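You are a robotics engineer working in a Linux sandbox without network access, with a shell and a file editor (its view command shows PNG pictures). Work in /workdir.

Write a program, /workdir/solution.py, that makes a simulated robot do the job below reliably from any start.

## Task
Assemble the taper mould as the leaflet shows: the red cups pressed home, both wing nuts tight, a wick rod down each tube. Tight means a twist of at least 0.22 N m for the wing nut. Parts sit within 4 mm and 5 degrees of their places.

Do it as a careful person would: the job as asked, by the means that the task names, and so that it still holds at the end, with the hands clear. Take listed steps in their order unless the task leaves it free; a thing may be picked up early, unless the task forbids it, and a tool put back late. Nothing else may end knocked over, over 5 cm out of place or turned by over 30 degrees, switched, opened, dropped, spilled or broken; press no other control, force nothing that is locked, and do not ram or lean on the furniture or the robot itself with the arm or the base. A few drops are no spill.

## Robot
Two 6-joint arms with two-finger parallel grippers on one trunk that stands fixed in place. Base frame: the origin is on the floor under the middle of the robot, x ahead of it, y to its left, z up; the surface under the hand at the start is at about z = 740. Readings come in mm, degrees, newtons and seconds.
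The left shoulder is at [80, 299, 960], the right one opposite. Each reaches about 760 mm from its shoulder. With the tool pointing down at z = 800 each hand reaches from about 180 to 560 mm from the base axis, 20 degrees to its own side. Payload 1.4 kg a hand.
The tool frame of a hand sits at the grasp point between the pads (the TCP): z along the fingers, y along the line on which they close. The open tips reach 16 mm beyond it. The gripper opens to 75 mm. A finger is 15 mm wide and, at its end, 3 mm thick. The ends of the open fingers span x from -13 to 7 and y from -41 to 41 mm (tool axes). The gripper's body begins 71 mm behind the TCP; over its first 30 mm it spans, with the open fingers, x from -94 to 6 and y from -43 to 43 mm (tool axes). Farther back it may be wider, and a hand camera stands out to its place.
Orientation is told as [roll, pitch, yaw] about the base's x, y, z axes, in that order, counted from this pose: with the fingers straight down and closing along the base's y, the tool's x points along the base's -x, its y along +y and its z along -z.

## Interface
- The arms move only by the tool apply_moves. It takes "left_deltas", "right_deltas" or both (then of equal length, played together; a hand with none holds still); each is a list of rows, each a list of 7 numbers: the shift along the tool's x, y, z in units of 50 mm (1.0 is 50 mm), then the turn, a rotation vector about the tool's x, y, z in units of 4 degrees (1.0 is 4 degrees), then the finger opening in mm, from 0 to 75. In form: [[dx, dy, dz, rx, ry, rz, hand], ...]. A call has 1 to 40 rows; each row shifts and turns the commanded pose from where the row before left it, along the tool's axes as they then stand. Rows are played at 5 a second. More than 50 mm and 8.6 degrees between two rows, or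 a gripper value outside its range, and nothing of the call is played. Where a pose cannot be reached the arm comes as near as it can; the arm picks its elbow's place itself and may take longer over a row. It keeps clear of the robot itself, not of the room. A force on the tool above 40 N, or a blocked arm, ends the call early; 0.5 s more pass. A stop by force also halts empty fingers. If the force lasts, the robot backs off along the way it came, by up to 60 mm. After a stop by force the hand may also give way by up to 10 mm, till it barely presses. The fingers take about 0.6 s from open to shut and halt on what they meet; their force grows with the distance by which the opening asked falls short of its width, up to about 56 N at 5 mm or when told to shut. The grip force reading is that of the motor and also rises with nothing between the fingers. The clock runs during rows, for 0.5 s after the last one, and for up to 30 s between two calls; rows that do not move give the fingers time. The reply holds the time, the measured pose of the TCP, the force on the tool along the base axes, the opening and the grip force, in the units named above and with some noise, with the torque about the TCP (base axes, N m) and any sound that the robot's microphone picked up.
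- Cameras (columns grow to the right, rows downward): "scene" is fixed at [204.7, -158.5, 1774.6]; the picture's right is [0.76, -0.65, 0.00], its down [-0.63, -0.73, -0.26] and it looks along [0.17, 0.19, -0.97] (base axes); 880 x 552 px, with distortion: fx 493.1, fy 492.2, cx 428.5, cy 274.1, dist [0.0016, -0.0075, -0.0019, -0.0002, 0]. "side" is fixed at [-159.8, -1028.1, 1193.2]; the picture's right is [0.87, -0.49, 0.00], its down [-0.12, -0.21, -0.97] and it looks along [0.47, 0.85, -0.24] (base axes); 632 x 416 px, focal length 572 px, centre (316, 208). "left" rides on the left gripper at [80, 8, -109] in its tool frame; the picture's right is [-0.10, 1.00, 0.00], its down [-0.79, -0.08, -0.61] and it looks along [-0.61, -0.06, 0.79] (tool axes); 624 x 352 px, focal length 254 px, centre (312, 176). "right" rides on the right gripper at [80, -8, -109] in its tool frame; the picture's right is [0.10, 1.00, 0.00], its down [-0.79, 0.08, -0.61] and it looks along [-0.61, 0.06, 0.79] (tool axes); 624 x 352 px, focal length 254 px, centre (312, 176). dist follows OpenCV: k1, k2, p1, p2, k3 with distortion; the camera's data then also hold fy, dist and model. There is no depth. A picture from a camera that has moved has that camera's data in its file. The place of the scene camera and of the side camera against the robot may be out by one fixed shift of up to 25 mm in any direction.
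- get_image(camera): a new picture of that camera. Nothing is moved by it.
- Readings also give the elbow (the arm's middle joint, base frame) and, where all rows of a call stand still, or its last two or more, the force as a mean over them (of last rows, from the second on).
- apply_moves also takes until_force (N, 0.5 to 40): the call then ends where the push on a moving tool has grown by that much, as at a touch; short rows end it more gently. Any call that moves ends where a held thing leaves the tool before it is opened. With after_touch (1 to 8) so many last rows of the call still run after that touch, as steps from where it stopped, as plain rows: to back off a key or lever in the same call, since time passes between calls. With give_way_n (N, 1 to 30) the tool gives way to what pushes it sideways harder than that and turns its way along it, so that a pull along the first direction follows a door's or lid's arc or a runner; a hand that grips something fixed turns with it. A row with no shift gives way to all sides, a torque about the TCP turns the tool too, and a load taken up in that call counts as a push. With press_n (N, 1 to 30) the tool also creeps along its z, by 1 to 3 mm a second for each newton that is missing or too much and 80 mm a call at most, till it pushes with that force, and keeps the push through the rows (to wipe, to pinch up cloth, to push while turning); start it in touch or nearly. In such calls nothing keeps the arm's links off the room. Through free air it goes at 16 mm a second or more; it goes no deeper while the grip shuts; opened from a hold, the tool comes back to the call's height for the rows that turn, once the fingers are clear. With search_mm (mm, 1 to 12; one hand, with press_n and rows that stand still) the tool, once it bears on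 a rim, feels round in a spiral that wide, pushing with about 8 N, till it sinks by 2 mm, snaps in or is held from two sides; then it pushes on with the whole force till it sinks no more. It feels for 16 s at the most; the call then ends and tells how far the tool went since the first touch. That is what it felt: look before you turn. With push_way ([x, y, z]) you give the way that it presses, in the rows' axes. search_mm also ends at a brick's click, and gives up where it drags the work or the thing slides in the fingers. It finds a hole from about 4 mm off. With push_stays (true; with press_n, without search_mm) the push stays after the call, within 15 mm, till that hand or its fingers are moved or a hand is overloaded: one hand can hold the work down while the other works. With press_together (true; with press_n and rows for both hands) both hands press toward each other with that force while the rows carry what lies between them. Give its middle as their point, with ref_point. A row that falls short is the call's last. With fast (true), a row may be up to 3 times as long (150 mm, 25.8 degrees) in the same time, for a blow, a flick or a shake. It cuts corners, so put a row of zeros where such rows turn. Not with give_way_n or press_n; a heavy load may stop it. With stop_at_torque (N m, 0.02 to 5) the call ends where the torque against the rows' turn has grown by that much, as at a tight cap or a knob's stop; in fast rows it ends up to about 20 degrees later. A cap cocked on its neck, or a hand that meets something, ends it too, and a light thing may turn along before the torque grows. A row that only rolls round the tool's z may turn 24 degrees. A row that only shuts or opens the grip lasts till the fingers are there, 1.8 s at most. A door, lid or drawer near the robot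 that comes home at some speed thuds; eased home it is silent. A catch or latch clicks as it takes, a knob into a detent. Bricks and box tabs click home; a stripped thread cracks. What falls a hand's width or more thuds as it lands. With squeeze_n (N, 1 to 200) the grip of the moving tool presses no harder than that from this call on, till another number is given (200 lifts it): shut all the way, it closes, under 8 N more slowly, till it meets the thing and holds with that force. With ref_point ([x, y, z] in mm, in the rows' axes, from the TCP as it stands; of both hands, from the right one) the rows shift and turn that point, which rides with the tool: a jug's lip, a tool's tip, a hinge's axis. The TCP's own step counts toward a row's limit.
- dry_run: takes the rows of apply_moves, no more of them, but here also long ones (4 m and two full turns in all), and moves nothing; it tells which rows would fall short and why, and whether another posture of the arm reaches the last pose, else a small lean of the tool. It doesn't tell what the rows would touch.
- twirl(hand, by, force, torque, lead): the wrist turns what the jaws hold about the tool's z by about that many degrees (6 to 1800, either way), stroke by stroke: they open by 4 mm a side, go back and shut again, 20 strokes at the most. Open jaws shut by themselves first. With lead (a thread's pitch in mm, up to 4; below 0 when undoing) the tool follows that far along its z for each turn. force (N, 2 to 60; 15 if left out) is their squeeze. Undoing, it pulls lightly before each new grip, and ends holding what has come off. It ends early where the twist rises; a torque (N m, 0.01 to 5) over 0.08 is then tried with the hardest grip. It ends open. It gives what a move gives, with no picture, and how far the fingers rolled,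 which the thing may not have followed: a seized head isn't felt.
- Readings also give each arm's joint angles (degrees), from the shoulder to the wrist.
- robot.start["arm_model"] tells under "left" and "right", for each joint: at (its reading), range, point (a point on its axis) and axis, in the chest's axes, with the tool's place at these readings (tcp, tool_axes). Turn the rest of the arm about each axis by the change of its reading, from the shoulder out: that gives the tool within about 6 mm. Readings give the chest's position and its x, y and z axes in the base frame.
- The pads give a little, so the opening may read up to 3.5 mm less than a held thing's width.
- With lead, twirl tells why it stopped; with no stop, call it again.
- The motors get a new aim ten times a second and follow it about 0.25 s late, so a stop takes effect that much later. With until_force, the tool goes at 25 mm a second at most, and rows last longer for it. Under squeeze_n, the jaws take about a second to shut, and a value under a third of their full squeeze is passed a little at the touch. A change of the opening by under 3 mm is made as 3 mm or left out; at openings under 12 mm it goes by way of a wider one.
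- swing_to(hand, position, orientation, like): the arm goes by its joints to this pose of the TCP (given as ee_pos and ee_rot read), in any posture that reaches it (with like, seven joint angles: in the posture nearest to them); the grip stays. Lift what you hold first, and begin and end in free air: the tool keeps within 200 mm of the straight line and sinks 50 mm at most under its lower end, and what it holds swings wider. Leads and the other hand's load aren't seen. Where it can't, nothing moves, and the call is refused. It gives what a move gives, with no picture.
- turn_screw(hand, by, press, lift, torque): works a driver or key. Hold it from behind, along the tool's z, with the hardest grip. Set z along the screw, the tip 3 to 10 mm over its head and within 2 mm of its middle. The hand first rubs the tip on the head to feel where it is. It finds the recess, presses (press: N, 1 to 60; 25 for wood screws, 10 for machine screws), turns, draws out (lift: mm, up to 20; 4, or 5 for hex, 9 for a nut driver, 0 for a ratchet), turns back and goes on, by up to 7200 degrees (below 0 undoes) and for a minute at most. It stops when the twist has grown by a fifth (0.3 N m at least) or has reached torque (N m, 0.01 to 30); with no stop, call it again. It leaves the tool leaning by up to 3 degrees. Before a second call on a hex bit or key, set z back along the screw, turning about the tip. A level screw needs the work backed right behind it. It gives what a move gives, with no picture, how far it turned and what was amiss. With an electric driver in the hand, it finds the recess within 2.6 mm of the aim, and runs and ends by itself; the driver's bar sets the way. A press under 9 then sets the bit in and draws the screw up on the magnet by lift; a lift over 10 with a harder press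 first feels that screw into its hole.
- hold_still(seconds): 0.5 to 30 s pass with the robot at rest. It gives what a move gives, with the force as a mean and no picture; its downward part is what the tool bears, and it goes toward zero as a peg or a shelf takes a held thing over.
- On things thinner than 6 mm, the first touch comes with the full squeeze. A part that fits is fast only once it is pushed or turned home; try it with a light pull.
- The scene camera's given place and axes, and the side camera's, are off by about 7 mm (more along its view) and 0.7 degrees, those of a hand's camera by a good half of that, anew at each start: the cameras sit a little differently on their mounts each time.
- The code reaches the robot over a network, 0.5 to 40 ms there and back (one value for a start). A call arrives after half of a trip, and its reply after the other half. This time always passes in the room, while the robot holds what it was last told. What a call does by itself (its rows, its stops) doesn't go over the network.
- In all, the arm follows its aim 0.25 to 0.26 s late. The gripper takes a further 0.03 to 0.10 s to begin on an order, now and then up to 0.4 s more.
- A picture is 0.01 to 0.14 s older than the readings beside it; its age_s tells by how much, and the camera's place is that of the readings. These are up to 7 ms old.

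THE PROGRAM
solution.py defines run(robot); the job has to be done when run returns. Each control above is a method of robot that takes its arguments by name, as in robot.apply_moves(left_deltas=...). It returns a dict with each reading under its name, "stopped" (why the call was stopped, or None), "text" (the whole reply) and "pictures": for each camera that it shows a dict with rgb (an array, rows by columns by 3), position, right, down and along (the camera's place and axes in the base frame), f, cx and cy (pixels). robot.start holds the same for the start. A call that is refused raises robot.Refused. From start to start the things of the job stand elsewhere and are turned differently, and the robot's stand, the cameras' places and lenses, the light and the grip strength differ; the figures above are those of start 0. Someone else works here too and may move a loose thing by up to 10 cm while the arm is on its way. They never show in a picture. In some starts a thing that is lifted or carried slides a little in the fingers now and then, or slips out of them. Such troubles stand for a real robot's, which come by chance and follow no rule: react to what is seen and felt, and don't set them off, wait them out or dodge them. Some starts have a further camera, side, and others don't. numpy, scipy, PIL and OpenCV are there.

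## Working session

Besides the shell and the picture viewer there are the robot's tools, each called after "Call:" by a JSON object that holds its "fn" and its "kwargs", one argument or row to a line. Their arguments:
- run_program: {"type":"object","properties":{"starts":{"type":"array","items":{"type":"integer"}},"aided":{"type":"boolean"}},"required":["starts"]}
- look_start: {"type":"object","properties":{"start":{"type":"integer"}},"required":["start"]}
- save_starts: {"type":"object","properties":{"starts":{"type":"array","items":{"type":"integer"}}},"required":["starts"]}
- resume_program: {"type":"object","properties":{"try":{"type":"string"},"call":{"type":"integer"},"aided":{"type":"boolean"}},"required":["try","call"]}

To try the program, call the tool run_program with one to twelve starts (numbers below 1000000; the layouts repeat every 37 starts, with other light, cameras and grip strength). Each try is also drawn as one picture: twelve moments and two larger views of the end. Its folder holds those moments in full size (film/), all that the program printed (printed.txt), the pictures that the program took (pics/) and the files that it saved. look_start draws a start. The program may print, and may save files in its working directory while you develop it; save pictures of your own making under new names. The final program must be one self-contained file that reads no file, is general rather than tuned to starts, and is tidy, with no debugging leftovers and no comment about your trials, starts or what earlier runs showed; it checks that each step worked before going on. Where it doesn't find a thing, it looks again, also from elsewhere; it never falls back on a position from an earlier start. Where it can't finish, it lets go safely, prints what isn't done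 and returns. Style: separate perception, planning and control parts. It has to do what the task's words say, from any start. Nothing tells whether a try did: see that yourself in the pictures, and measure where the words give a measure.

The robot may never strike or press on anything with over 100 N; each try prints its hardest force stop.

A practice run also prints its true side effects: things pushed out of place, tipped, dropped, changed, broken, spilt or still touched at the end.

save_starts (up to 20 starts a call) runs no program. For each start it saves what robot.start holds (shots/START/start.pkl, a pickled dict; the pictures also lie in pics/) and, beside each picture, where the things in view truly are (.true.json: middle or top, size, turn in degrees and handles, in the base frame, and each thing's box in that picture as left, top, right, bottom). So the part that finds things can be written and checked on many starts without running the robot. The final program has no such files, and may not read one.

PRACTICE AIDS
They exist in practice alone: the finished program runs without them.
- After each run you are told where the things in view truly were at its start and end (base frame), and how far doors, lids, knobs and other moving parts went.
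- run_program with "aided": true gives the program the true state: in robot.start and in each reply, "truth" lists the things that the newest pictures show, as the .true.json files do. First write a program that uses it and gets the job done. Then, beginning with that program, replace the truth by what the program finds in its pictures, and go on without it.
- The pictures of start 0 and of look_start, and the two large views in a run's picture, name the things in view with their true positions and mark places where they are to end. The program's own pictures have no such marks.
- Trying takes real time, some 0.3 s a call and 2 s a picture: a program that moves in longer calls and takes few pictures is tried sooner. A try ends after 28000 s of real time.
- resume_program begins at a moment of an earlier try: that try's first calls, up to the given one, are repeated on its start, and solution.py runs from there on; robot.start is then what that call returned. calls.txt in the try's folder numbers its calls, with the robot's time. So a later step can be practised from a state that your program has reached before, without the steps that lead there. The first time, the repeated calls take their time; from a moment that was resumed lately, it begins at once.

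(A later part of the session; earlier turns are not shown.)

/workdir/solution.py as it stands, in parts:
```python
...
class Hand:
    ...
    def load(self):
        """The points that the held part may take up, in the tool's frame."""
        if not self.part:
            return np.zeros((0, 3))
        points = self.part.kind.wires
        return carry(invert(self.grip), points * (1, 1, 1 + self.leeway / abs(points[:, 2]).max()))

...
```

Call:
{"fn": "run_program", "kwargs": {
  "starts": [184,185,186,187,188,189,190,191,192,193,194,195]
}}

```text
start 184: the program ran to its end; ended at 1897 s after 832 calls; force stops 0; side effects: none; picture: runs/041_start184/film.png
truly, at the start (base frame, mm): mould tube middle [319.0, 31.0, 794.0], turned 6.0 degrees; wick rod middle [364.0, -290.0, 810.0], turned -90.0 degrees; mould tube middle [537.0, 343.0, 794.0], turned -55.0 degrees; wick rod middle [434.0, -291.0, 810.0], turned -90.0 degrees; mould tube middle [359.0, 106.0, 794.0], turned 121.0 degrees; wick rod middle [504.0, -290.0, 810.0], turned -90.0 degrees; mould tube middle [605.0, 214.0, 794.0], turned 163.0 degrees; wick rod middle [576.0, -290.0, 810.0], turned -90.0 degrees; guide plate middle [587.0, 30.0, 771.0], turned -90.0 degrees; tip cup middle [331.0, 266.0, 768.0], turned -63.0 degrees; tip cup middle [386.0, 218.0, 768.0], turned 172.0 degrees; tip cup middle [390.0, 269.0, 768.0], turned 103.0 degrees; tip cup middle [638.0, 424.0, 760.0], turned 142.0 degrees; wing nut middle [458.0, -203.0, 760.0], turned 28.0 degrees; wing nut middle [408.0, -357.0, 751.0], turned -124.0 degrees; mould base middle [460.0, 30.0, 812.0], turned -90.0 degrees
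truly, at the end (base frame, mm): mould tube middle [460.0, 108.0, 826.0], turned 35.0 degrees; wick rod middle [460.0, 107.0, 828.0], turned 0.0 degrees; mould tube middle [460.0, 4.0, 826.0], turned -93.0 degrees; wick rod middle [460.0, 4.0, 828.0], turned 0.0 degrees; mould tube middle [460.0, 56.0, 826.0], turned 121.0 degrees; wick rod middle [460.0, 57.0, 828.0], turned -180.0 degrees; mould tube middle [460.0, -48.0, 826.0], turned 119.0 degrees; wick rod middle [460.0, -47.0, 828.0], turned -180.0 degrees; guide plate middle [460.0, 30.0, 849.0], turned -90.0 degrees; tip cup middle [460.0, 108.0, 782.0], turned -70.0 degrees; tip cup middle [460.0, 4.0, 782.0], turned 131.0 degrees; tip cup middle [460.0, 56.0, 782.0], turned 15.0 degrees; tip cup middle [460.0, -48.0, 782.0], turned -86.0 degrees; wing nut middle [460.0, -102.0, 863.0], turned 99.0 degrees; wing nut middle [460.0, 162.0, 863.0], turned 55.0 degrees
Trying again: the part lies otherwise than it seemed.
Trying again: the part lies otherwise than it seemed.
Trying again: the part lies otherwise than it seemed.
Trying again: the part isn't where it was.
Trying again: the part lies otherwise than it seemed.
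Trying again: the part lies otherwise than it seemed.
Trying again: the part lies otherwise than it seemed.
Trying again: the part lies otherwise than it seemed.
Trying again: the part lies otherwise than it seemed.
Trying again: the part lies otherwise than it seemed.
Trying again: the part lies otherwise than it seemed.
Trying again: the part lies otherwise than it seemed.
Trying again: the part lies otherwise than it seemed.
The mould is assembled.

start 185: the program ran to its end; ended at 1864 s after 803 calls; force stops 0; side effects: none; picture: runs/041_start185/film.png
truly, at the start (base frame, mm): mould tube middle [367.0, 179.0, 794.0], turned 23.0 degrees; wick rod middle [364.0, -290.0, 810.0], turned -90.0 degrees; mould tube middle [372.0, 121.0, 794.0], turned 68.0 degrees; wick rod middle [434.0, -291.0, 810.0], turned -90.0 degrees; mould tube middle [458.0, 365.0, 794.0], turned 141.0 degrees; wick rod middle [504.0, -290.0, 810.0], turned -90.0 degrees; mould tube middle [506.0, 271.0, 794.0], turned 41.0 degrees; wick rod middle [576.0, -290.0, 810.0], turned -90.0 degrees; guide plate middle [587.0, 30.0, 771.0], turned -90.0 degrees; tip cup middle [461.0, 443.0, 756.0], turned -175.0 degrees; tip cup middle [371.0, 288.0, 768.0], turned -156.0 degrees; tip cup middle [323.0, 5.0, 768.0], turned -21.0 degrees; tip cup middle [658.0, 273.0, 756.0], turned 88.0 degrees; wing nut middle [371.0, -221.0, 760.0], turned -45.0 degrees; wing nut middle [563.0, -155.0, 760.0], turned -54.0 degrees; mould base middle [460.0, 30.0, 812.0], turned -90.0 degrees
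truly, at the end (base frame, mm): mould tube middle [460.0, 55.0, 826.0], turned 23.0 degrees; wick rod middle [461.0, 108.0, 828.0], turned 0.0 degrees; mould tube middle [461.0, 108.0, 826.0], turned 65.0 degrees; wick rod middle [460.0, 3.0, 828.0], turned 180.0 degrees; mould tube middle [460.0, 3.0, 826.0], turned 96.0 degrees; wick rod middle [461.0, 55.0, 828.0], turned -180.0 degrees; mould tube middle [460.0, -48.0, 826.0], turned -19.0 degrees; wick rod middle [459.0, -48.0, 828.0], turned -180.0 degrees; guide plate middle [460.0, 29.0, 849.0], turned -90.0 degrees; tip cup middle [460.0, -48.0, 782.0], turned -7.0 degrees; tip cup middle [460.0, 108.0, 782.0], turned -175.0 degrees; tip cup middle [460.0, 56.0, 782.0], turned -48.0 degrees; tip cup middle [460.0, 4.0, 782.0], turned -36.0 degrees; wing nut middle [460.0, -102.0, 863.0], turned 98.0 degrees; wing nut middle [460.0, 162.0, 863.0], turned 53.0 degrees
Trying again: the guide plate doesn't go in.
The mould is assembled.

start 186: the program ran to its end; ended at 1782 s after 765 calls; force stops 0; side effects: none; picture: runs/041_start186/film.png
truly, at the start (base frame, mm): mould tube middle [460.0, 295.0, 794.0], turned -152.0 degrees; wick rod middle [414.0, -290.0, 810.0], turned -90.0 degrees; mould tube middle [586.0, 313.0, 794.0], turned 76.0 degrees; wick rod middle [484.0, -291.0, 810.0], turned -90.0 degrees; mould tube middle [390.0, 279.0, 794.0], turned 2.0 degrees; wick rod middle [554.0, -290.0, 810.0], turned -90.0 degrees; mould tube middle [389.0, 194.0, 794.0], turned 97.0 degrees; wick rod middle [626.0, -291.0, 810.0], turned -90.0 degrees; guide plate middle [637.0, 30.0, 771.0], turned -90.0 degrees; tip cup middle [369.0, -12.0, 768.0], turned 64.0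 degrees; tip cup middle [634.0, 403.0, 768.0], turned 69.0 degrees; tip cup middle [609.0, 223.0, 768.0], turned -141.0 degrees; tip cup middle [463.0, 237.0, 768.0], turned -94.0 degrees; wing nut middle [612.0, -204.0, 760.0], turned -168.0 degrees; wing nut middle [507.0, -204.0, 760.0], turned -63.0 degrees; mould base middle [510.0, 30.0, 812.0], turned -90.0 degrees
truly, at the end (base frame, mm): mould tube middle [510.0, 56.0, 826.0], turned 176.0 degrees; wick rod middle [510.0, 5.0, 828.0], turned -180.0 degrees; mould tube middle [510.0, 4.0, 826.0], turned 14.0 degrees; wick rod middle [510.0, 107.0, 828.0], turned 179.0 degrees; mould tube middle [510.0, 108.0, 826.0], turned -28.0 degrees; wick rod middle [510.0, 57.0, 828.0], turned -180.0 degrees; mould tube middle [510.0, -48.0, 826.0], turned 70.0 degrees; wick rod middle [511.0, -47.0, 828.0], turned -180.0 degrees; guide plate middle [511.0, 30.0, 849.0], turned 90.0 degrees; tip cup middle [510.0, 108.0, 782.0], turned 10.0 degrees; tip cup middle [510.0, -48.0, 782.0], turned 3.0 degrees; tip cup middle [510.0, 4.0, 782.0], turned -169.0 degrees; tip cup middle [510.0, 56.0, 782.0], turned -64.0 degrees; wing nut middle [510.0, -102.0, 863.0], turned 100.0 degrees; wing nut middle [510.0, 162.0, 863.0], turned 52.0 degrees
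Trying again: the part isn't where it was.
The mould is assembled.

start 187: the program ran to its end; ended at 1667 s after 740 calls; force stops 0; side effects: none; picture: runs/041_start187/film.png
truly, at the start (base frame, mm): mould tube middle [269.0, 94.0, 752.0], turned 89.0 degrees; wick rod middle [364.0, -340.0, 810.0], turned -90.0 degrees; mould tube middle [524.0, 239.0, 794.0], turned -31.0 degrees; wick rod middle [434.0, -341.0, 810.0], turned -90.0 degrees; mould tube middle [447.0, 244.0, 794.0], turned 161.0 degrees; wick rod middle [504.0, -340.0, 810.0], turned -90.0 degrees; mould tube middle [620.0, 319.0, 794.0], turned 99.0 degrees; wick rod middle [576.0, -340.0, 810.0], turned -90.0 degrees; guide plate middle [587.0, -20.0, 771.0], turned -90.0 degrees; tip cup middle [326.0, 178.0, 768.0], turned 16.0 degrees; tip cup middle [359.0, 24.0, 768.0], turned 128.0 degrees; tip cup middle [469.0, 196.0, 768.0], turned -77.0 degrees; tip cup middle [397.0, 349.0, 768.0], turned -74.0 degrees; wing nut middle [473.0, -415.0, 748.0], turned 29.0 degrees; wing nut middle [498.0, -275.0, 760.0], turned 78.0 degrees
truly, at the end (base frame, mm): mould tube middle [460.0, -98.0, 826.0], turned -151.0 degrees; wick rod middle [460.0, -45.0, 828.0], turned 0.0 degrees; mould tube middle [460.0, 6.0, 826.0], turned -60.0 degrees; wick rod middle [460.0, 60.0, 828.0], turned 0.0 degrees; mould tube middle [460.0, 58.0, 826.0], turned 146.0 degrees; wick rod middle [460.0, 4.0, 828.0], turned 0.0 degrees; mould tube middle [460.0, -46.0, 826.0], turned 55.0 degrees; wick rod middle [460.0, -96.0, 828.0], turned 0.0 degrees; guide plate middle [460.0, -20.0, 849.0], turned -90.0 degrees; tip cup middle [460.0, 58.0, 782.0], turned -18.0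 degrees; tip cup middle [460.0, -98.0, 782.0], turned 108.0 degrees; tip cup middle [460.0, -46.0, 782.0], turned -91.0 degrees; tip cup middle [460.0, 6.0, 782.0], turned 162.0 degrees; wing nut middle [460.0, -152.0, 863.0], turned 54.0 degrees; wing nut middle [460.0, 112.0, 863.0], turned 37.0 degrees
Trying again: the part isn't where it was.
Trying again: the part lies otherwise than it seemed.
Trying again: the part lies otherwise than it seemed.
The mould is assembled.

start 188: the program ran to its end; ended at 1781 s after 778 calls; force stops 0; side effects: none; picture: runs/041_start188/film.png
truly, at the start (base frame, mm): mould tube middle [386.0, 38.0, 794.0], turned -176.0 degrees; wick rod middle [414.0, -339.0, 810.0], turned -90.0 degrees; mould tube middle [305.0, 35.0, 752.0], turned -93.0 degrees; wick rod middle [484.0, -340.0, 810.0], turned -90.0 degrees; mould tube middle [316.0, 216.0, 752.0], turned -89.0 degrees; wick rod middle [554.0, -340.0, 810.0], turned -90.0 degrees; mould tube middle [421.0, 150.0, 794.0], turned 128.0 degrees; wick rod middle [626.0, -340.0, 810.0], turned -90.0 degrees; guide plate middle [637.0, -20.0, 771.0], turned -90.0 degrees; tip cup middle [613.0, 159.0, 768.0], turned -177.0 degrees; tip cup middle [404.0, -92.0, 768.0], turned -124.0 degrees; tip cup middle [503.0, 213.0, 768.0], turned -19.0 degrees; tip cup middle [529.0, 385.0, 756.0], turned 2.0 degrees; wing nut middle [536.0, -217.0, 760.0], turned -39.0 degrees; wing nut middle [635.0, -232.0, 760.0], turned -76.0 degrees; mould base middle [510.0, -20.0, 812.0], turned -90.0 degrees
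truly, at the end (base frame, mm): mould tube middle [510.0, -98.0, 826.0], turned 168.0 degrees; wick rod middle [510.0, 7.0, 828.0], turned 0.0 degrees; mould tube middle [510.0, -46.0, 826.0], turned 59.0 degrees; wick rod middle [510.0, 58.0, 828.0], turned -2.0 degrees; mould tube middle [510.0, 6.0, 826.0], turned -120.0 degrees; wick rod middle [510.0, -45.0, 828.0], turned 0.0 degrees; mould tube middle [510.0, 57.0, 826.0], turned 113.0 degrees; wick rod middle [510.0, -98.0, 828.0], turned -1.0 degrees; guide plate middle [511.0, -21.0, 849.0], turned 90.0 degrees; tip cup middle [510.0, -46.0, 782.0], turned 144.0 degrees; tip cup middle [510.0, -98.0, 782.0], turned -37.0 degrees; tip cup middle [510.0, 58.0, 782.0], turned -145.0 degrees; tip cup middle [510.0, 6.0, 782.0], turned -109.0 degrees; wing nut middle [510.0, -152.0, 863.0], turned 129.0 degrees; wing nut middle [510.0, 112.0, 863.0], turned 52.0 degrees
Trying again: the part isn't where it was.
Trying again: the part lies otherwise than it seemed.
The mould is assembled.

start 189: the program ran to its end; ended at 1697 s after 740 calls; force stops 0; side effects: none; picture: runs/041_start189/film.png
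truly, at the start (base frame, mm): mould tube middle [540.0, 327.0, 794.0], turned 156.0 degrees; wick rod middle [414.0, -339.0, 810.0], turned -90.0 degrees; mould tube middle [411.0, 158.0, 794.0], turned -23.0 degrees; wick rod middle [484.0, -340.0, 810.0], turned -90.0 degrees; mould tube middle [581.0, 264.0, 794.0], turned -72.0 degrees; wick rod middle [554.0, -340.0, 810.0], turned -90.0 degrees; mould tube middle [370.0, 321.0, 794.0], turned -151.0 degrees; wick rod middle [626.0, -340.0, 810.0], turned -90.0 degrees; guide plate middle [637.0, -20.0, 771.0], turned -90.0 degrees; tip cup middle [456.0, 229.0, 768.0], turned -43.0 degrees; tip cup middle [715.0, 350.0, 756.0], turned 86.0 degrees; tip cup middle [429.0, -1.0, 768.0], turned 91.0 degrees; tip cup middle [648.0, 253.0, 768.0], turned -8.0 degrees; wing nut middle [555.0, -269.0, 760.0], turned -46.0 degrees; wing nut middle [512.0, -225.0, 760.0], turned -5.0 degrees; mould base middle [510.0, -20.0, 812.0], turned -90.0 degrees
truly, at the end (base frame, mm): mould tube middle [510.0, 58.0, 826.0], turned 126.0 degrees; wick rod middle [510.0, 7.0, 828.0], turned 0.0 degrees; mould tube middle [510.0, -46.0, 826.0], turned -52.0 degrees; wick rod middle [511.0, 58.0, 828.0], turned 0.0 degrees; mould tube middle [511.0, -98.0, 826.0], turned -132.0 degrees; wick rod middle [510.0, -46.0, 828.0], turned 0.0 degrees; mould tube middle [510.0, 5.0, 826.0], turned 179.0 degrees; wick rod middle [511.0, -97.0, 828.0], turned 0.0 degrees; guide plate middle [511.0, -21.0, 849.0], turned 90.0 degrees; tip cup middle [510.0, 58.0, 782.0], turned -135.0 degrees; tip cup middle [510.0, 6.0, 782.0], turned 114.0 degrees; tip cup middle [510.0, -98.0, 782.0], turned 101.0 degrees; tip cup middle [510.0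, -46.0, 782.0], turned -37.0 degrees; wing nut middle [510.0, -152.0, 863.0], turned 68.0 degrees; wing nut middle [510.0, 112.0, 863.0], turned 53.0 degrees
The mould is assembled.

start 190: the program ran to its end; ended at 1684 s after 729 calls; force stops 0; side effects: none; picture: runs/041_start190/film.png
truly, at the start (base frame, mm): mould tube middle [279.0, 289.0, 752.0], turned -128.0 degrees; wick rod middle [364.0, -440.0, 810.0], turned -90.0 degrees; mould tube middle [377.0, -109.0, 794.0], turned -175.0 degrees; wick rod middle [434.0, -441.0, 810.0], turned -90.0 degrees; mould tube middle [674.0, 275.0, 752.0], turned -65.0 degrees; wick rod middle [504.0, -440.0, 810.0], turned -90.0 degrees; mould tube middle [342.0, 196.0, 794.0], turned -67.0 degrees; wick rod middle [576.0, -440.0, 810.0], turned -90.0 degrees; guide plate middle [587.0, -120.0, 771.0], turned -90.0 degrees; tip cup middle [360.0, -52.0, 768.0], turned 87.0 degrees; tip cup middle [383.0, -206.0, 768.0], turned -41.0 degrees; tip cup middle [395.0, 197.0, 768.0], turned 116.0 degrees; tip cup middle [360.0, -4.0, 768.0], turned -172.0 degrees; wing nut middle [562.0, -357.0, 760.0], turned 3.0 degrees; wing nut middle [367.0, -362.0, 760.0], turned 177.0 degrees; mould base middle [460.0, -120.0, 812.0], turned -90.0 degrees
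truly, at the end (base frame, mm): mould tube middle [460.0, -198.0, 826.0], turned 121.0 degrees; wick rod middle [461.0, -42.0, 828.0], turned 0.0 degrees; mould tube middle [460.0, -146.0, 826.0], turned 155.0 degrees; wick rod middle [460.0, -93.0, 828.0], turned 0.0 degrees; mould tube middle [460.0, -94.0, 826.0], turned 30.0 degrees; wick rod middle [460.0, -145.0, 828.0], turned 0.0 degrees; mould tube middle [460.0, -42.0, 826.0], turned -97.0 degrees; wick rod middle [460.0, -198.0, 828.0], turned 0.0 degrees; guide plate middle [460.0, -120.0, 849.0], turned -90.0 degrees; tip cup middle [460.0, -198.0, 782.0], turned 105.0 degrees; tip cup middle [460.0, -146.0, 782.0], turned -55.0 degrees; tip cup middle [460.0, -94.0, 782.0], turned 77.0 degrees; tip cup middle [460.0, -42.0, 782.0], turned 98.0 degrees; wing nut middle [460.0, 12.0, 863.0], turned 99.0 degrees; wing nut middle [460.0, -252.0, 863.0], turned -111.0 degrees
Trying again: the fingers shut to 0.0 mm on the tube.
Trying again: the fingers shut to 0.0 mm on the tube.
Trying again: the part lies otherwise than it seemed.
Trying again: stopped in row 4 (left hand): the held thing left the tool; the commanded pose is now the measured one.
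The mould is assembled.

start 191: the program ran to its end; ended at 1727 s after 762 calls; force stops 0; side effects: none; picture: runs/041_start191/film.png
truly, at the start (base frame, mm): mould tube middle [433.0, 252.0, 794.0], turned -153.0 degrees; wick rod middle [414.0, -440.0, 810.0], turned -90.0 degrees; mould tube middle [368.0, -34.0, 794.0], turned 147.0 degrees; wick rod middle [484.0, -441.0, 810.0], turned -90.0 degrees; mould tube middle [521.0, 205.0, 794.0], turned -105.0 degrees; wick rod middle [554.0, -440.0, 810.0], turned -90.0 degrees; mould tube middle [598.0, 209.0, 794.0], turned 17.0 degrees; wick rod middle [626.0, -441.0, 810.0], turned -90.0 degrees; guide plate middle [637.0, -120.0, 771.0], turned -90.0 degrees; tip cup middle [479.0, 149.0, 768.0], turned -45.0 degrees; tip cup middle [421.0, 26.0, 768.0], turned 15.0 degrees; tip cup middle [393.0, 173.0, 768.0], turned 28.0 degrees; tip cup middle [551.0, 142.0, 768.0], turned 61.0 degrees; wing nut middle [426.0, -389.0, 760.0], turned -112.0 degrees; wing nut middle [479.0, -396.0, 760.0], turned -13.0 degrees
truly, at the end (base frame, mm): mould tube middle [510.0, -94.0, 826.0], turned 132.0 degrees; wick rod middle [510.0, -42.0, 828.0], turned 0.0 degrees; mould tube middle [510.0, -146.0, 826.0], turned 127.0 degrees; wick rod middle [509.0, -94.0, 828.0], turned 0.0 degrees; mould tube middle [510.0, -198.0, 826.0], turned -135.0 degrees; wick rod middle [510.0, -146.0, 828.0], turned 0.0 degrees; mould tube middle [510.0, -42.0, 826.0], turned -11.0 degrees; wick rod middle [511.0, -199.0, 828.0], turned 2.0 degrees; guide plate middle [509.0, -120.0, 849.0], turned 90.0 degrees; tip cup middle [510.0, -146.0, 782.0], turned -95.0 degrees; tip cup middle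 [510.0, -198.0, 782.0], turned -70.0 degrees; tip cup middle [510.0, -94.0, 782.0], turned 18.0 degrees; tip cup middle [510.0, -42.0, 782.0], turned 86.0 degrees; wing nut middle [510.0, 12.0, 863.0], turned 34.0 degrees; wing nut middle [510.0, -252.0, 863.0], turned -110.0 degrees
Trying again: the fingers shut to 0.0 mm on the cup.
Trying again: the part lies otherwise than it seemed.
The mould is assembled.

start 192: the program ran to its end; ended at 1679 s after 742 calls; force stops 0; side effects: none; picture: runs/041_start192/film.png
truly, at the start (base frame, mm): mould tube middle [643.0, 371.0, 794.0], turned 28.0 degrees; wick rod middle [414.0, -240.0, 810.0], turned -90.0 degrees; mould tube middle [435.0, 222.0, 794.0], turned 167.0 degrees; wick rod middle [484.0, -241.0, 810.0], turned -90.0 degrees; mould tube middle [407.0, 271.0, 794.0], turned -56.0 degrees; wick rod middle [554.0, -240.0, 810.0], turned -90.0 degrees; mould tube middle [491.0, 337.0, 794.0], turned -167.0 degrees; wick rod middle [626.0, -241.0, 810.0], turned -90.0 degrees; guide plate middle [637.0, 80.0, 771.0], turned -90.0 degrees; tip cup middle [649.0, 496.0, 756.0], turned 2.0 degrees; tip cup middle [369.0, 346.0, 768.0], turned -88.0 degrees; tip cup middle [364.0, 107.0, 768.0], turned 69.0 degrees; tip cup middle [372.0, 173.0, 768.0], turned 151.0 degrees; wing nut middle [420.0, -181.0, 760.0], turned 65.0 degrees; wing nut middle [480.0, -172.0, 760.0], turned -153.0 degrees; mould base middle [510.0, 80.0, 812.0], turned -90.0 degrees
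truly, at the end (base frame, mm): mould tube middle [510.0, 1.0, 826.0], turned 28.0 degrees; wick rod middle [511.0, 157.0, 828.0], turned 0.0 degrees; mould tube middle [510.0, 158.0, 826.0], turned 166.0 degrees; wick rod middle [510.0, 53.0, 828.0], turned -180.0 degrees; mould tube middle [510.0, 53.0, 826.0], turned -85.0 degrees; wick rod middle [511.0, 105.0, 828.0], turned -180.0 degrees; mould tube middle [510.0, 105.0, 826.0], turned 178.0 degrees; wick rod middle [510.0, 3.0, 828.0], turned 178.0 degrees; guide plate middle [511.0, 79.0, 849.0], turned 90.0 degrees; tip cup middle [510.0, 2.0, 782.0], turned -160.0 degrees; tip cup middle [510.0, 106.0, 782.0], turned -179.0 degrees; tip cup middle [510.0, 54.0, 782.0], turned -13.0 degrees; tip cup middle [510.0, 158.0, 782.0], turned 116.0 degrees; wing nut middle [510.0, -52.0, 863.0], turned 102.0 degrees; wing nut middle [510.0, 212.0, 863.0], turned 53.0 degrees
Trying again: the part lies otherwise than it seemed.
The mould is assembled.

start 193: the program ran to its end; ended at 1971 s after 870 calls; force stops 0; side effects: none; picture: runs/041_start193/film.png
truly, at the start (base frame, mm): mould tube middle [365.0, 79.0, 794.0], turned 164.0 degrees; wick rod middle [364.0, -340.0, 810.0], turned -90.0 degrees; mould tube middle [316.0, 180.0, 794.0], turned -88.0 degrees; wick rod middle [434.0, -341.0, 810.0], turned -90.0 degrees; mould tube middle [601.0, 313.0, 794.0], turned 175.0 degrees; wick rod middle [504.0, -340.0, 810.0], turned -90.0 degrees; mould tube middle [378.0, 238.0, 794.0], turned 101.0 degrees; wick rod middle [576.0, -340.0, 810.0], turned -90.0 degrees; guide plate middle [587.0, -20.0, 771.0], turned -90.0 degrees; tip cup middle [313.0, -101.0, 768.0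], turned -5.0 degrees; tip cup middle [606.0, 396.0, 756.0], turned -1.0 degrees; tip cup middle [507.0, 245.0, 768.0], turned 91.0 degrees; tip cup middle [662.0, 235.0, 756.0], turned -97.0 degrees; wing nut middle [443.0, -230.0, 760.0], turned 21.0 degrees; wing nut middle [517.0, -415.0, 750.0], turned 60.0 degrees
truly, at the end (base frame, mm): mould tube middle [460.0, -46.0, 826.0], turned 149.0 degrees; wick rod middle [460.0, 58.0, 828.0], turned 0.0 degrees; mould tube middle [460.0, 6.0, 826.0], turned -88.0 degrees; wick rod middle [460.0, 4.0, 828.0], turned 0.0 degrees; mould tube middle [460.0, -98.0, 826.0], turned 112.0 degrees; wick rod middle [460.0, -46.0, 828.0], turned 0.0 degrees; mould tube middle [460.0, 58.0, 826.0], turned 86.0 degrees; wick rod middle [460.0, -98.0, 828.0], turned 0.0 degrees; guide plate middle [460.0, -20.0, 849.0], turned -90.0 degrees; tip cup middle [460.0, -98.0, 782.0], turned -29.0 degrees; tip cup middle [460.0, -46.0, 782.0], turned -81.0 degrees; tip cup middle [460.0, 58.0, 782.0], turned 59.0 degrees; tip cup middle [460.0, 6.0, 782.0], turned -79.0 degrees; wing nut middle [460.0, 112.0, 863.0], turned 38.0 degrees; wing nut middle [460.0, -152.0, 863.0], turned -123.0 degrees
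Trying again: the part lies otherwise than it seemed.
Trying again: the part lies otherwise than it seemed.
Trying again: the part lies otherwise than it seemed.
Trying again: stopped in row 5 (left hand): the held thing left the tool; the commanded pose is now the measured one.
Trying again: the part lies otherwise than it seemed.
Trying again: the part lies otherwise than it seemed.
Trying again: stopped in row 7 (right hand): the held thing left the tool; the commanded pose is now the measured one.
Trying again: the part lies otherwise than it seemed.
Trying again: stopped in row 5 (left hand): the held thing left the tool; the commanded pose is now the measured one.
Trying again: the part lies otherwise than it seemed.
The mould is assembled.

start 194: the program ran to its end; ended at 1856 s after 818 calls; force stops 0; side effects: none; picture: runs/041_start194/film.png
truly, at the start (base frame, mm): mould tube middle [563.0, 303.0, 794.0], turned 168.0 degrees; wick rod middle [414.0, -390.0, 810.0], turned -90.0 degrees; mould tube middle [417.0, 94.0, 794.0], turned 51.0 degrees; wick rod middle [484.0, -391.0, 810.0], turned -90.0 degrees; mould tube middle [501.0, 281.0, 794.0], turned -16.0 degrees; wick rod middle [554.0, -390.0, 810.0], turned -90.0 degrees; mould tube middle [370.0, 306.0, 794.0], turned 156.0 degrees; wick rod middle [626.0, -391.0, 810.0], turned -90.0 degrees; guide plate middle [637.0, -70.0, 771.0], turned -90.0 degrees; tip cup middle [329.0, -92.0, 756.0], turned 90.0 degrees; tip cup middle [390.0, 250.0, 768.0], turned 113.0 degrees; tip cup middle [538.0, 214.0, 768.0], turned 32.0 degrees; tip cup middle [665.0, 299.0, 768.0], turned -124.0 degrees; wing nut middle [582.0, -326.0, 760.0], turned -32.0 degrees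; wing nut middle [521.0, -305.0, 760.0], turned -105.0 degrees; mould base middle [510.0, -70.0, 812.0], turned -90.0 degrees
truly, at the end (base frame, mm): mould tube middle [510.0, -44.0, 826.0], turned 98.0 degrees; wick rod middle [510.0, 9.0, 828.0], turned 0.0 degrees; mould tube middle [511.0, -148.0, 826.0], turned 21.0 degrees; wick rod middle [511.0, -95.0, 828.0], turned 0.0 degrees; mould tube middle [510.0, 7.0, 826.0], turned -47.0 degrees; wick rod middle [510.0, -43.0, 828.0], turned 0.0 degrees; mould tube middle [510.0, -96.0, 826.0], turned 83.0 degrees; wick rod middle [511.0, -147.0, 828.0], turned 0.0 degrees; guide plate middle [511.0, -70.0, 849.0], turned 90.0 degrees; tip cup middle [510.0, -148.0, 782.0], turned -75.0 degrees; tip cup middle [510.0, 8.0, 782.0], turned 89.0 degrees; tip cup middle [510.0, -44.0, 782.0], turned 30.0 degrees; tip cup middle [510.0, -96.0, 782.0], turned -158.0 degrees; wing nut middle [510.0, 62.0, 863.0], turned 41.0 degrees; wing nut middle [510.0, -202.0, 863.0], turned 82.0 degrees
Trying again: the part lies otherwise than it seemed.
Trying again: the part lies otherwise than it seemed.
Trying again: the part isn't where it was.
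Trying again: the part lies otherwise than it seemed.
Trying again: the part lies otherwise than it seemed.
Trying again: the part isn't where it was.
Trying again: the part isn't where it was.
The mould is assembled.

start 195: the program ran to its end; ended at 1527 s after 669 calls; force stops 0; side effects: none; picture: runs/041_start195/film.png
truly, at the start (base frame, mm): mould tube middle [316.0, 139.0, 794.0], turned -107.0 degrees; wick rod middle [364.0, -290.0, 810.0], turned -90.0 degrees; mould tube middle [420.0, 390.0, 794.0], turned 165.0 degrees; wick rod middle [434.0, -291.0, 810.0], turned -90.0 degrees; mould tube middle [327.0, 198.0, 794.0], turned -40.0 degrees; wick rod middle [504.0, -290.0, 810.0], turned -90.0 degrees; mould tube middle [467.0, 391.0, 794.0], turned -138.0 degrees; wick rod middle [576.0, -290.0, 810.0], turned -90.0 degrees; guide plate middle [587.0, 30.0, 771.0], turned -90.0 degrees; tip cup middle [326.0, 260.0, 768.0], turned -70.0 degrees; tip cup middle [371.0, -63.0, 768.0], turned -24.0 degrees; tip cup middle [616.0, 292.0, 768.0], turned -66.0 degrees; tip cup middle [363.0, 81.0, 768.0], turned -9.0 degrees; wing nut middle [435.0, -241.0, 760.0], turned 135.0 degrees; wing nut middle [504.0, -230.0, 760.0], turned 17.0 degrees; mould base middle [460.0, 30.0, 812.0], turned -90.0 degrees
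truly, at the end (base frame, mm): mould tube middle [460.0, 107.0, 826.0], turned -93.0 degrees; wick rod middle [460.0, 108.0, 828.0], turned 1.0 degrees; mould tube middle [460.0, 4.0, 826.0], turned 120.0 degrees; wick rod middle [460.0, 5.0, 828.0], turned 180.0 degrees; mould tube middle [460.0, -49.0, 826.0], turned -56.0 degrees; wick rod middle [460.0, 57.0, 828.0], turned 180.0 degrees; mould tube middle [460.0, 56.0, 826.0], turned 176.0 degrees; wick rod middle [460.0, -47.0, 828.0], turned -179.0 degrees; guide plate middle [460.0, 30.0, 849.0], turned -90.0 degrees; tip cup middle [460.0, 56.0, 782.0], turned -157.0 degrees; tip cup middle [460.0, -48.0, 782.0], turned 8.0 degrees; tip cup middle [460.0, 4.0, 782.0], turned -124.0 degrees; tip cup middle [460.0, 108.0, 782.0], turned -18.0 degrees; wing nut middle [460.0, -102.0, 863.0], turned 97.0 degrees; wing nut middle [460.0, 162.0, 863.0], turned 55.0 degrees
The mould is assembled.
```

```bash
cd /workdir; cmp solution.py dev/solution_041.py && echo "solution.py is the tried file"; ls runs/041_start193 runs/041_start193/film; head -c 1500 runs/041_start193/calls.txt; echo; for r in runs/041_start*; do echo $r; cat $r/printed.txt | sort | uniq -c | cut -c1-130; done; grep -n "open(\|pickle\|truth\|import \|TODO\|debug\|imwrite\|\.load(" solution.py; grep -n "print(" solution.py
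```

```text
solution.py is the tried file
runs/041_start193:
calls.txt
film
film.png
pics
printed.txt
solution.py

runs/041_start193/film:
00_0s.png
01_47s.png
02_120s.png
03_194s.png
04_314s.png
05_486s.png
06_742s.png
07_897s.png
08_1107s.png
09_1317s.png
10_1649s.png
11_1971s.png
1 0.1 s get_image
2 1.4 s swing_to
3 4.2 s apply_moves
4 4.9 s swing_to
5 7.8 s apply_moves
6 7.8 s get_image
7 12.8 s apply_moves
8 12.9 s get_image
9 17.2 s apply_moves
10 17.3 s get_image
11 23.7 s apply_moves
12 23.7 s get_image
13 28.4 s apply_moves
14 28.4 s get_image
15 32.1 s apply_moves
16 32.1 s get_image
17 36.7 s apply_moves
18 36.7 s get_image
19 39.2 s apply_moves
20 39.3 s get_image
21 43.6 s apply_moves
22 46.9 s apply_moves
23 46.9 s get_image
24 51.4 s apply_moves
25 51.4 s get_image
26 58.0 s apply_moves
27 58.0 s get_image
28 62.9 s apply_moves
29 62.9 s get_image
30 66.5 s apply_moves
31 66.5 s get_image
32 70.9 s apply_moves
33 70.9 s get_image
34 73.4 s apply_moves
35 73.4 s get_image
36 78.7 s apply_moves
37 78.7 s get_image
38 80.9 s apply_moves
39 80.9 s get_image
40 83.6 s apply_moves
41 85.9 s apply_moves
42 89.3 s apply_moves
43 91.2 s apply_moves
44 91.2 s get_image
45 93.0 s apply_moves
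46 96.1 s apply_moves
47 96.2 s get_image
48 98.5 s apply_moves
49 100.7 s apply_moves
50 100.7 s get_image
51 104.4 s apply_moves
52 104.5 s get_image
53 105.4 s apply_moves
54 107.9 s apply_moves
55 110.5 s apply_moves
56 111.4 s apply_moves
57 112.9 s apply_moves
58 113.0 s get_image
59 119.8 s apply_moves
60 124.1 s apply_moves
61 124.1 s get_image
62 125.9 s apply_moves
63 125.9 s get_image
64 128.6 s apply_moves
65 130.7 s apply_moves
66 132.9 s apply_moves
67 136.0 s apply_moves
68 137.8 s apply_moves
69 137.8 s get_image
70 139.6 s apply_moves
71 145.2 s 
runs/041_start184
      1 The mould is assembled.
      1 Trying again: the part isn't where it was.
     12 Trying again: the part lies otherwise than it seemed.
runs/041_start185
      1 The mould is assembled.
      1 Trying again: the guide plate doesn't go in.
runs/041_start186
      1 The mould is assembled.
      1 Trying again: the part isn't where it was.
runs/041_start187
      1 The mould is assembled.
      1 Trying again: the part isn't where it was.
      2 Trying again: the part lies otherwise than it seemed.
runs/041_start188
      1 The mould is assembled.
      1 Trying again: the part isn't where it was.
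      1 Trying again: the part lies otherwise than it seemed.
runs/041_start189
      1 The mould is assembled.
runs/041_start190
      1 The mould is assembled.
      1 Trying again: stopped in row 4 (left hand): the held thing left the tool; the commanded pose is now the measured one.
      2 Trying again: the fingers shut to 0.0 mm on the tube.
      1 Trying again: the part lies otherwise than it seemed.
runs/041_start191
      1 The mould is assembled.
      1 Trying again: the fingers shut to 0.0 mm on the cup.
      1 Trying again: the part lies otherwise than it seemed.
runs/041_start192
      1 The mould is assembled.
      1 Trying again: the part lies otherwise than it seemed.
runs/041_start193
      1 The mould is assembled.
      2 Trying again: stopped in row 5 (left hand): the held thing left the tool; the commanded pose is now the measured one.
      1 Trying again: stopped in row 7 (right hand): the held thing left the tool; the commanded pose is now the measured one.
      7 Trying again: the part lies otherwise than it seemed.
runs/041_start194
      1 The mould is assembled.
      3 Trying again: the part isn't where it was.
      4 Trying again: the part lies otherwise than it seemed.
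runs/041_start195
      1 The mould is assembled.
8:import copy
9:from collections import Counter
10:from dataclasses import dataclass, field, replace
11:from functools import partial
13:import cv2
14:import numpy as np
15:from scipy.spatial import ConvexHull
16:from scipy.spatial.transform import Rotation
2412:        path = route(arm.model, arm.joints, joints, width, self.load(), self.planner.obstacles())
2982:                print(f"Trying again: {mishap}.")
3009:        print("Nothing is done: the board with the mould is nowhere to be seen.")
3017:    print("Not done: " + ", ".join(undone) if undone else "The mould is assembled.")
```

View /workdir/runs/041_start193/film.png

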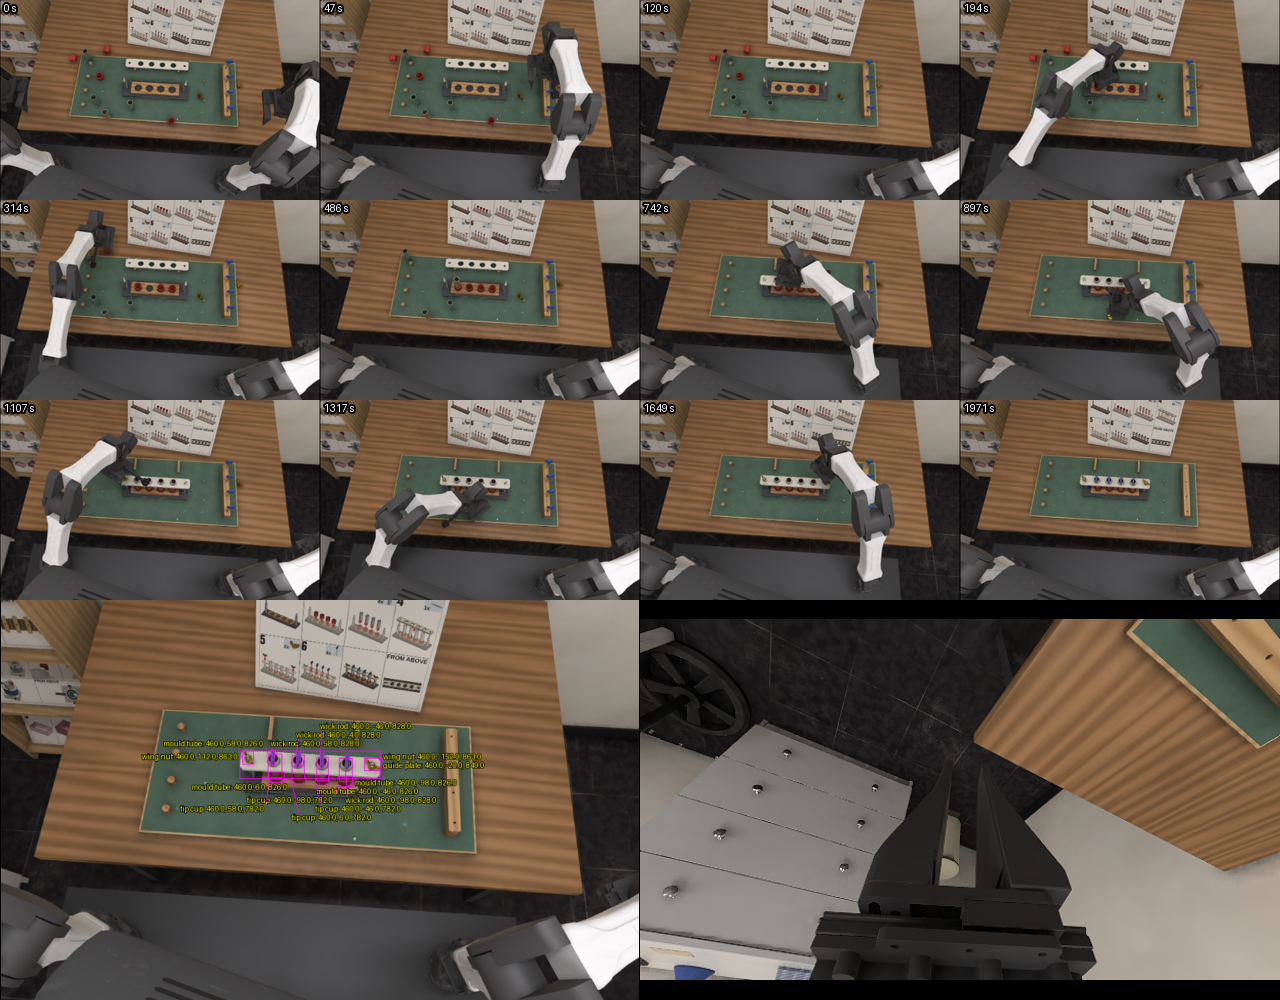

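```bash
cd /workdir; python3 - <<'EOF'
import glob,cv2,numpy as np,re,pickle
ims=[]
for r in sorted(glob.glob('runs/041_start*')):
    im=cv2.imread(sorted(glob.glob(r+'/film/*.png'))[-1]); im=cv2.resize(im,(480,300),interpolation=cv2.INTER_AREA)
    cv2.putText(im,r[-3:],(5,20),0,0.7,(0,255,255),2); ims.append(im)
cv2.imwrite('tmp/ends.png',np.vstack([np.hstack(ims[i:i+3]) for i in range(0,12,3)]))
final,free=[],[]
for r in sorted(glob.glob('runs/03[579]_start*')):
    rec=pickle.load(open(r+'/rec.pkl','rb')) if glob.glob(r+'/rec.pkl') else []
    M={x[0]:x[7][2] for x in rec}
    for l in open(r+'/log.txt'):
        if 'wrenched True' in l: final.append(M.get(int(l.split()[0]),np.nan))
        if 'stroke False' in l: free.append(M.get(int(l.split()[0])-1,np.nan))
final,free=np.array(final),np.array(free)
print('final twist read: n',len(final),'min',np.nanmin(final),'max',np.nanmax(final))
print('free-running reading: n',len(free),'percentiles 1/50/99',np.nanpercentile(free,[1,50,99]),'max',np.nanmax(free))
EOF
head -20 solution.py; grep -n -i "start [0-9]\|trial\|earlier run\|batch" solution.py
```

```text
final twist read: n 60 min 0.49 max 0.61
free-running reading: n 741 percentiles 1/50/99 [-0.01  0.05  0.1 ] max 0.18
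"""Assembles the taper mould: cups, tubes, guide plate, wing nuts, wick rods, in the leaflet's order.

The parts of this file: geometry, kinematics, perception, planning, control, and the job itself.
Lengths are in mm and angles in radians. Unless a name says otherwise, places are told in the board's
frame: the origin lies under the middle of the mould base, y runs along the mould and z is the height
above the floor. A pose is a 4 x 4 matrix.
"""
import copy
from collections import Counter
from dataclasses import dataclass, field, replace
from functools import partial

import cv2
import numpy as np
from scipy.spatial import ConvexHull
from scipy.spatial.transform import Rotation

# ======================================================================================================
# Geometry
# ======================================================================================================
809:    for batch in np.array_split(cameras, len(cameras) // 200 + 1):
810:        seen = carry(view.camera @ invert(batch), points)
961:        batches = np.array_split(frames, len(frames) // 100 + 1)
962:        return np.concatenate([self.covered(batch, self.kind.skin) @ self.values for batch in batches])
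```

View /workdir/tmp/ends.png

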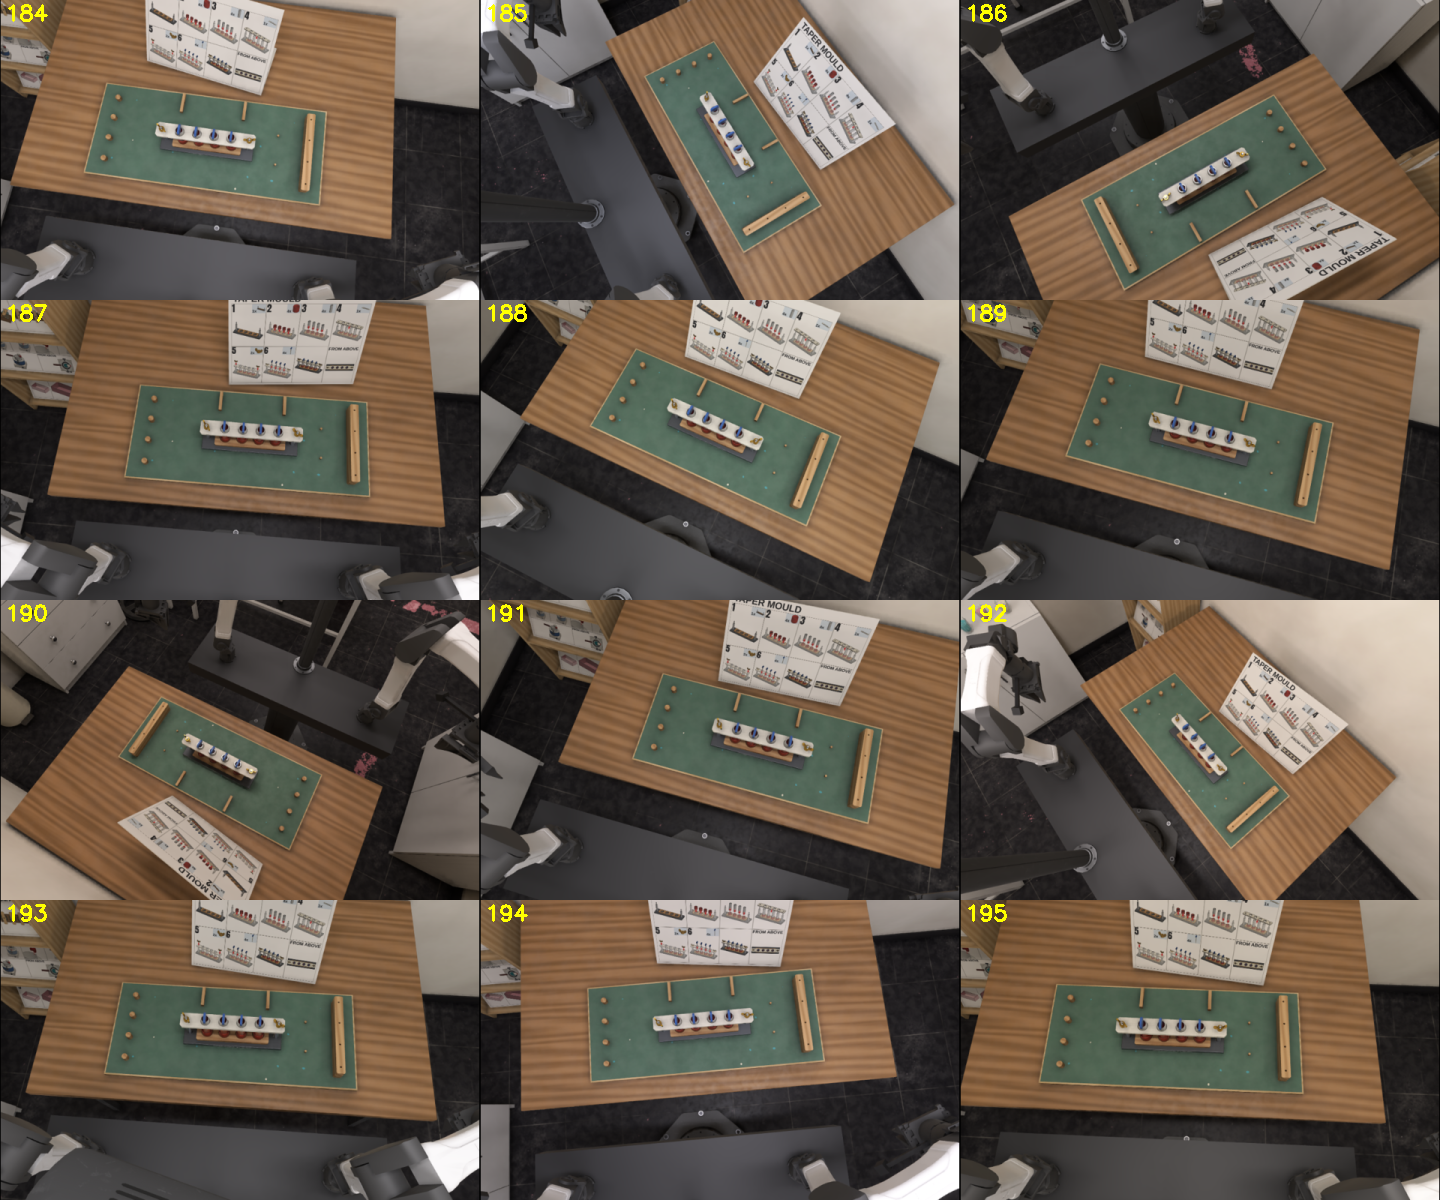

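View /workdir/runs/041_start190/film.png

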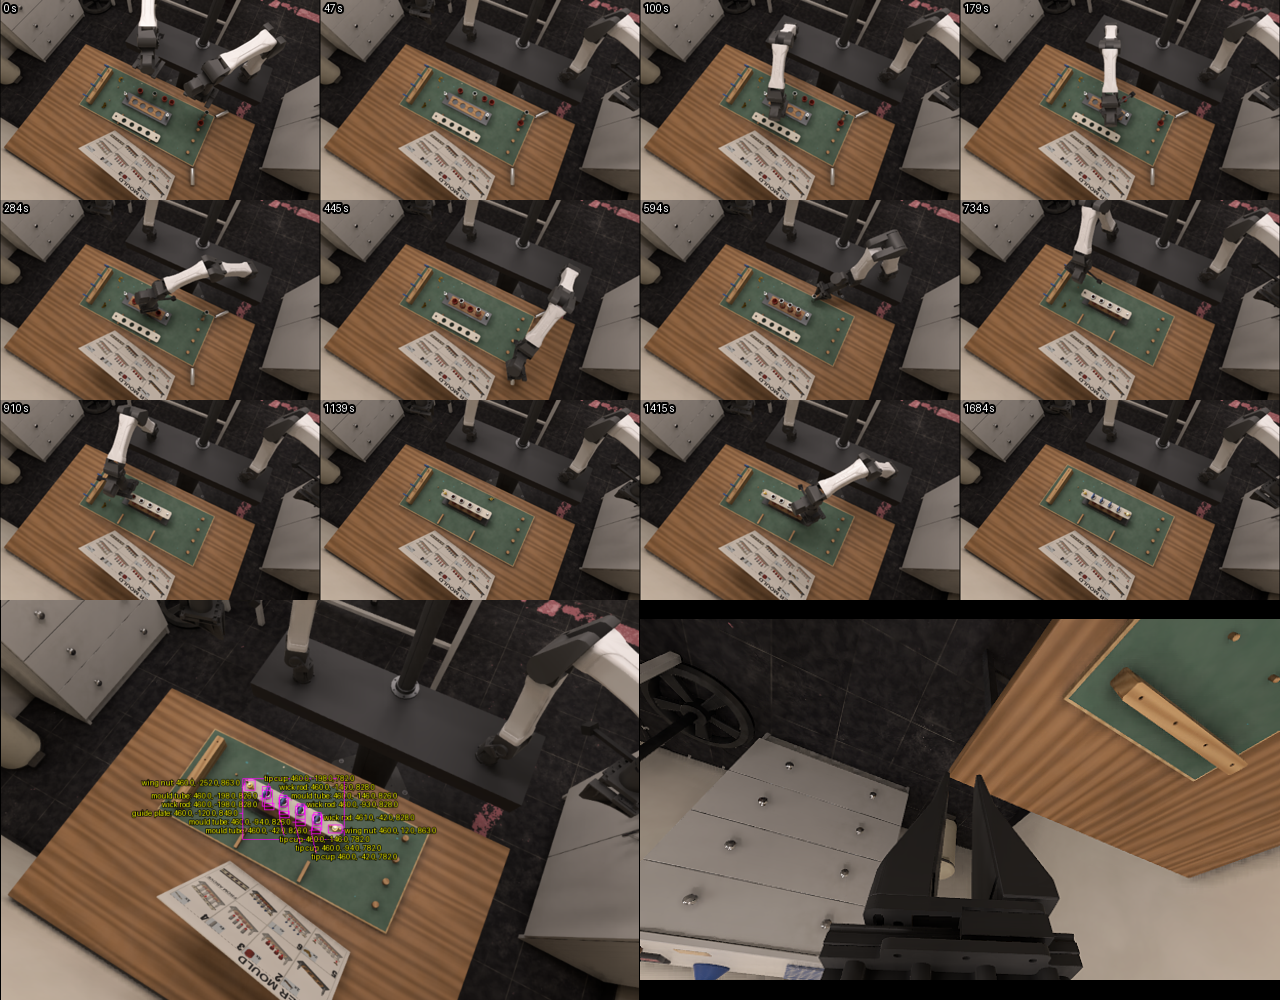

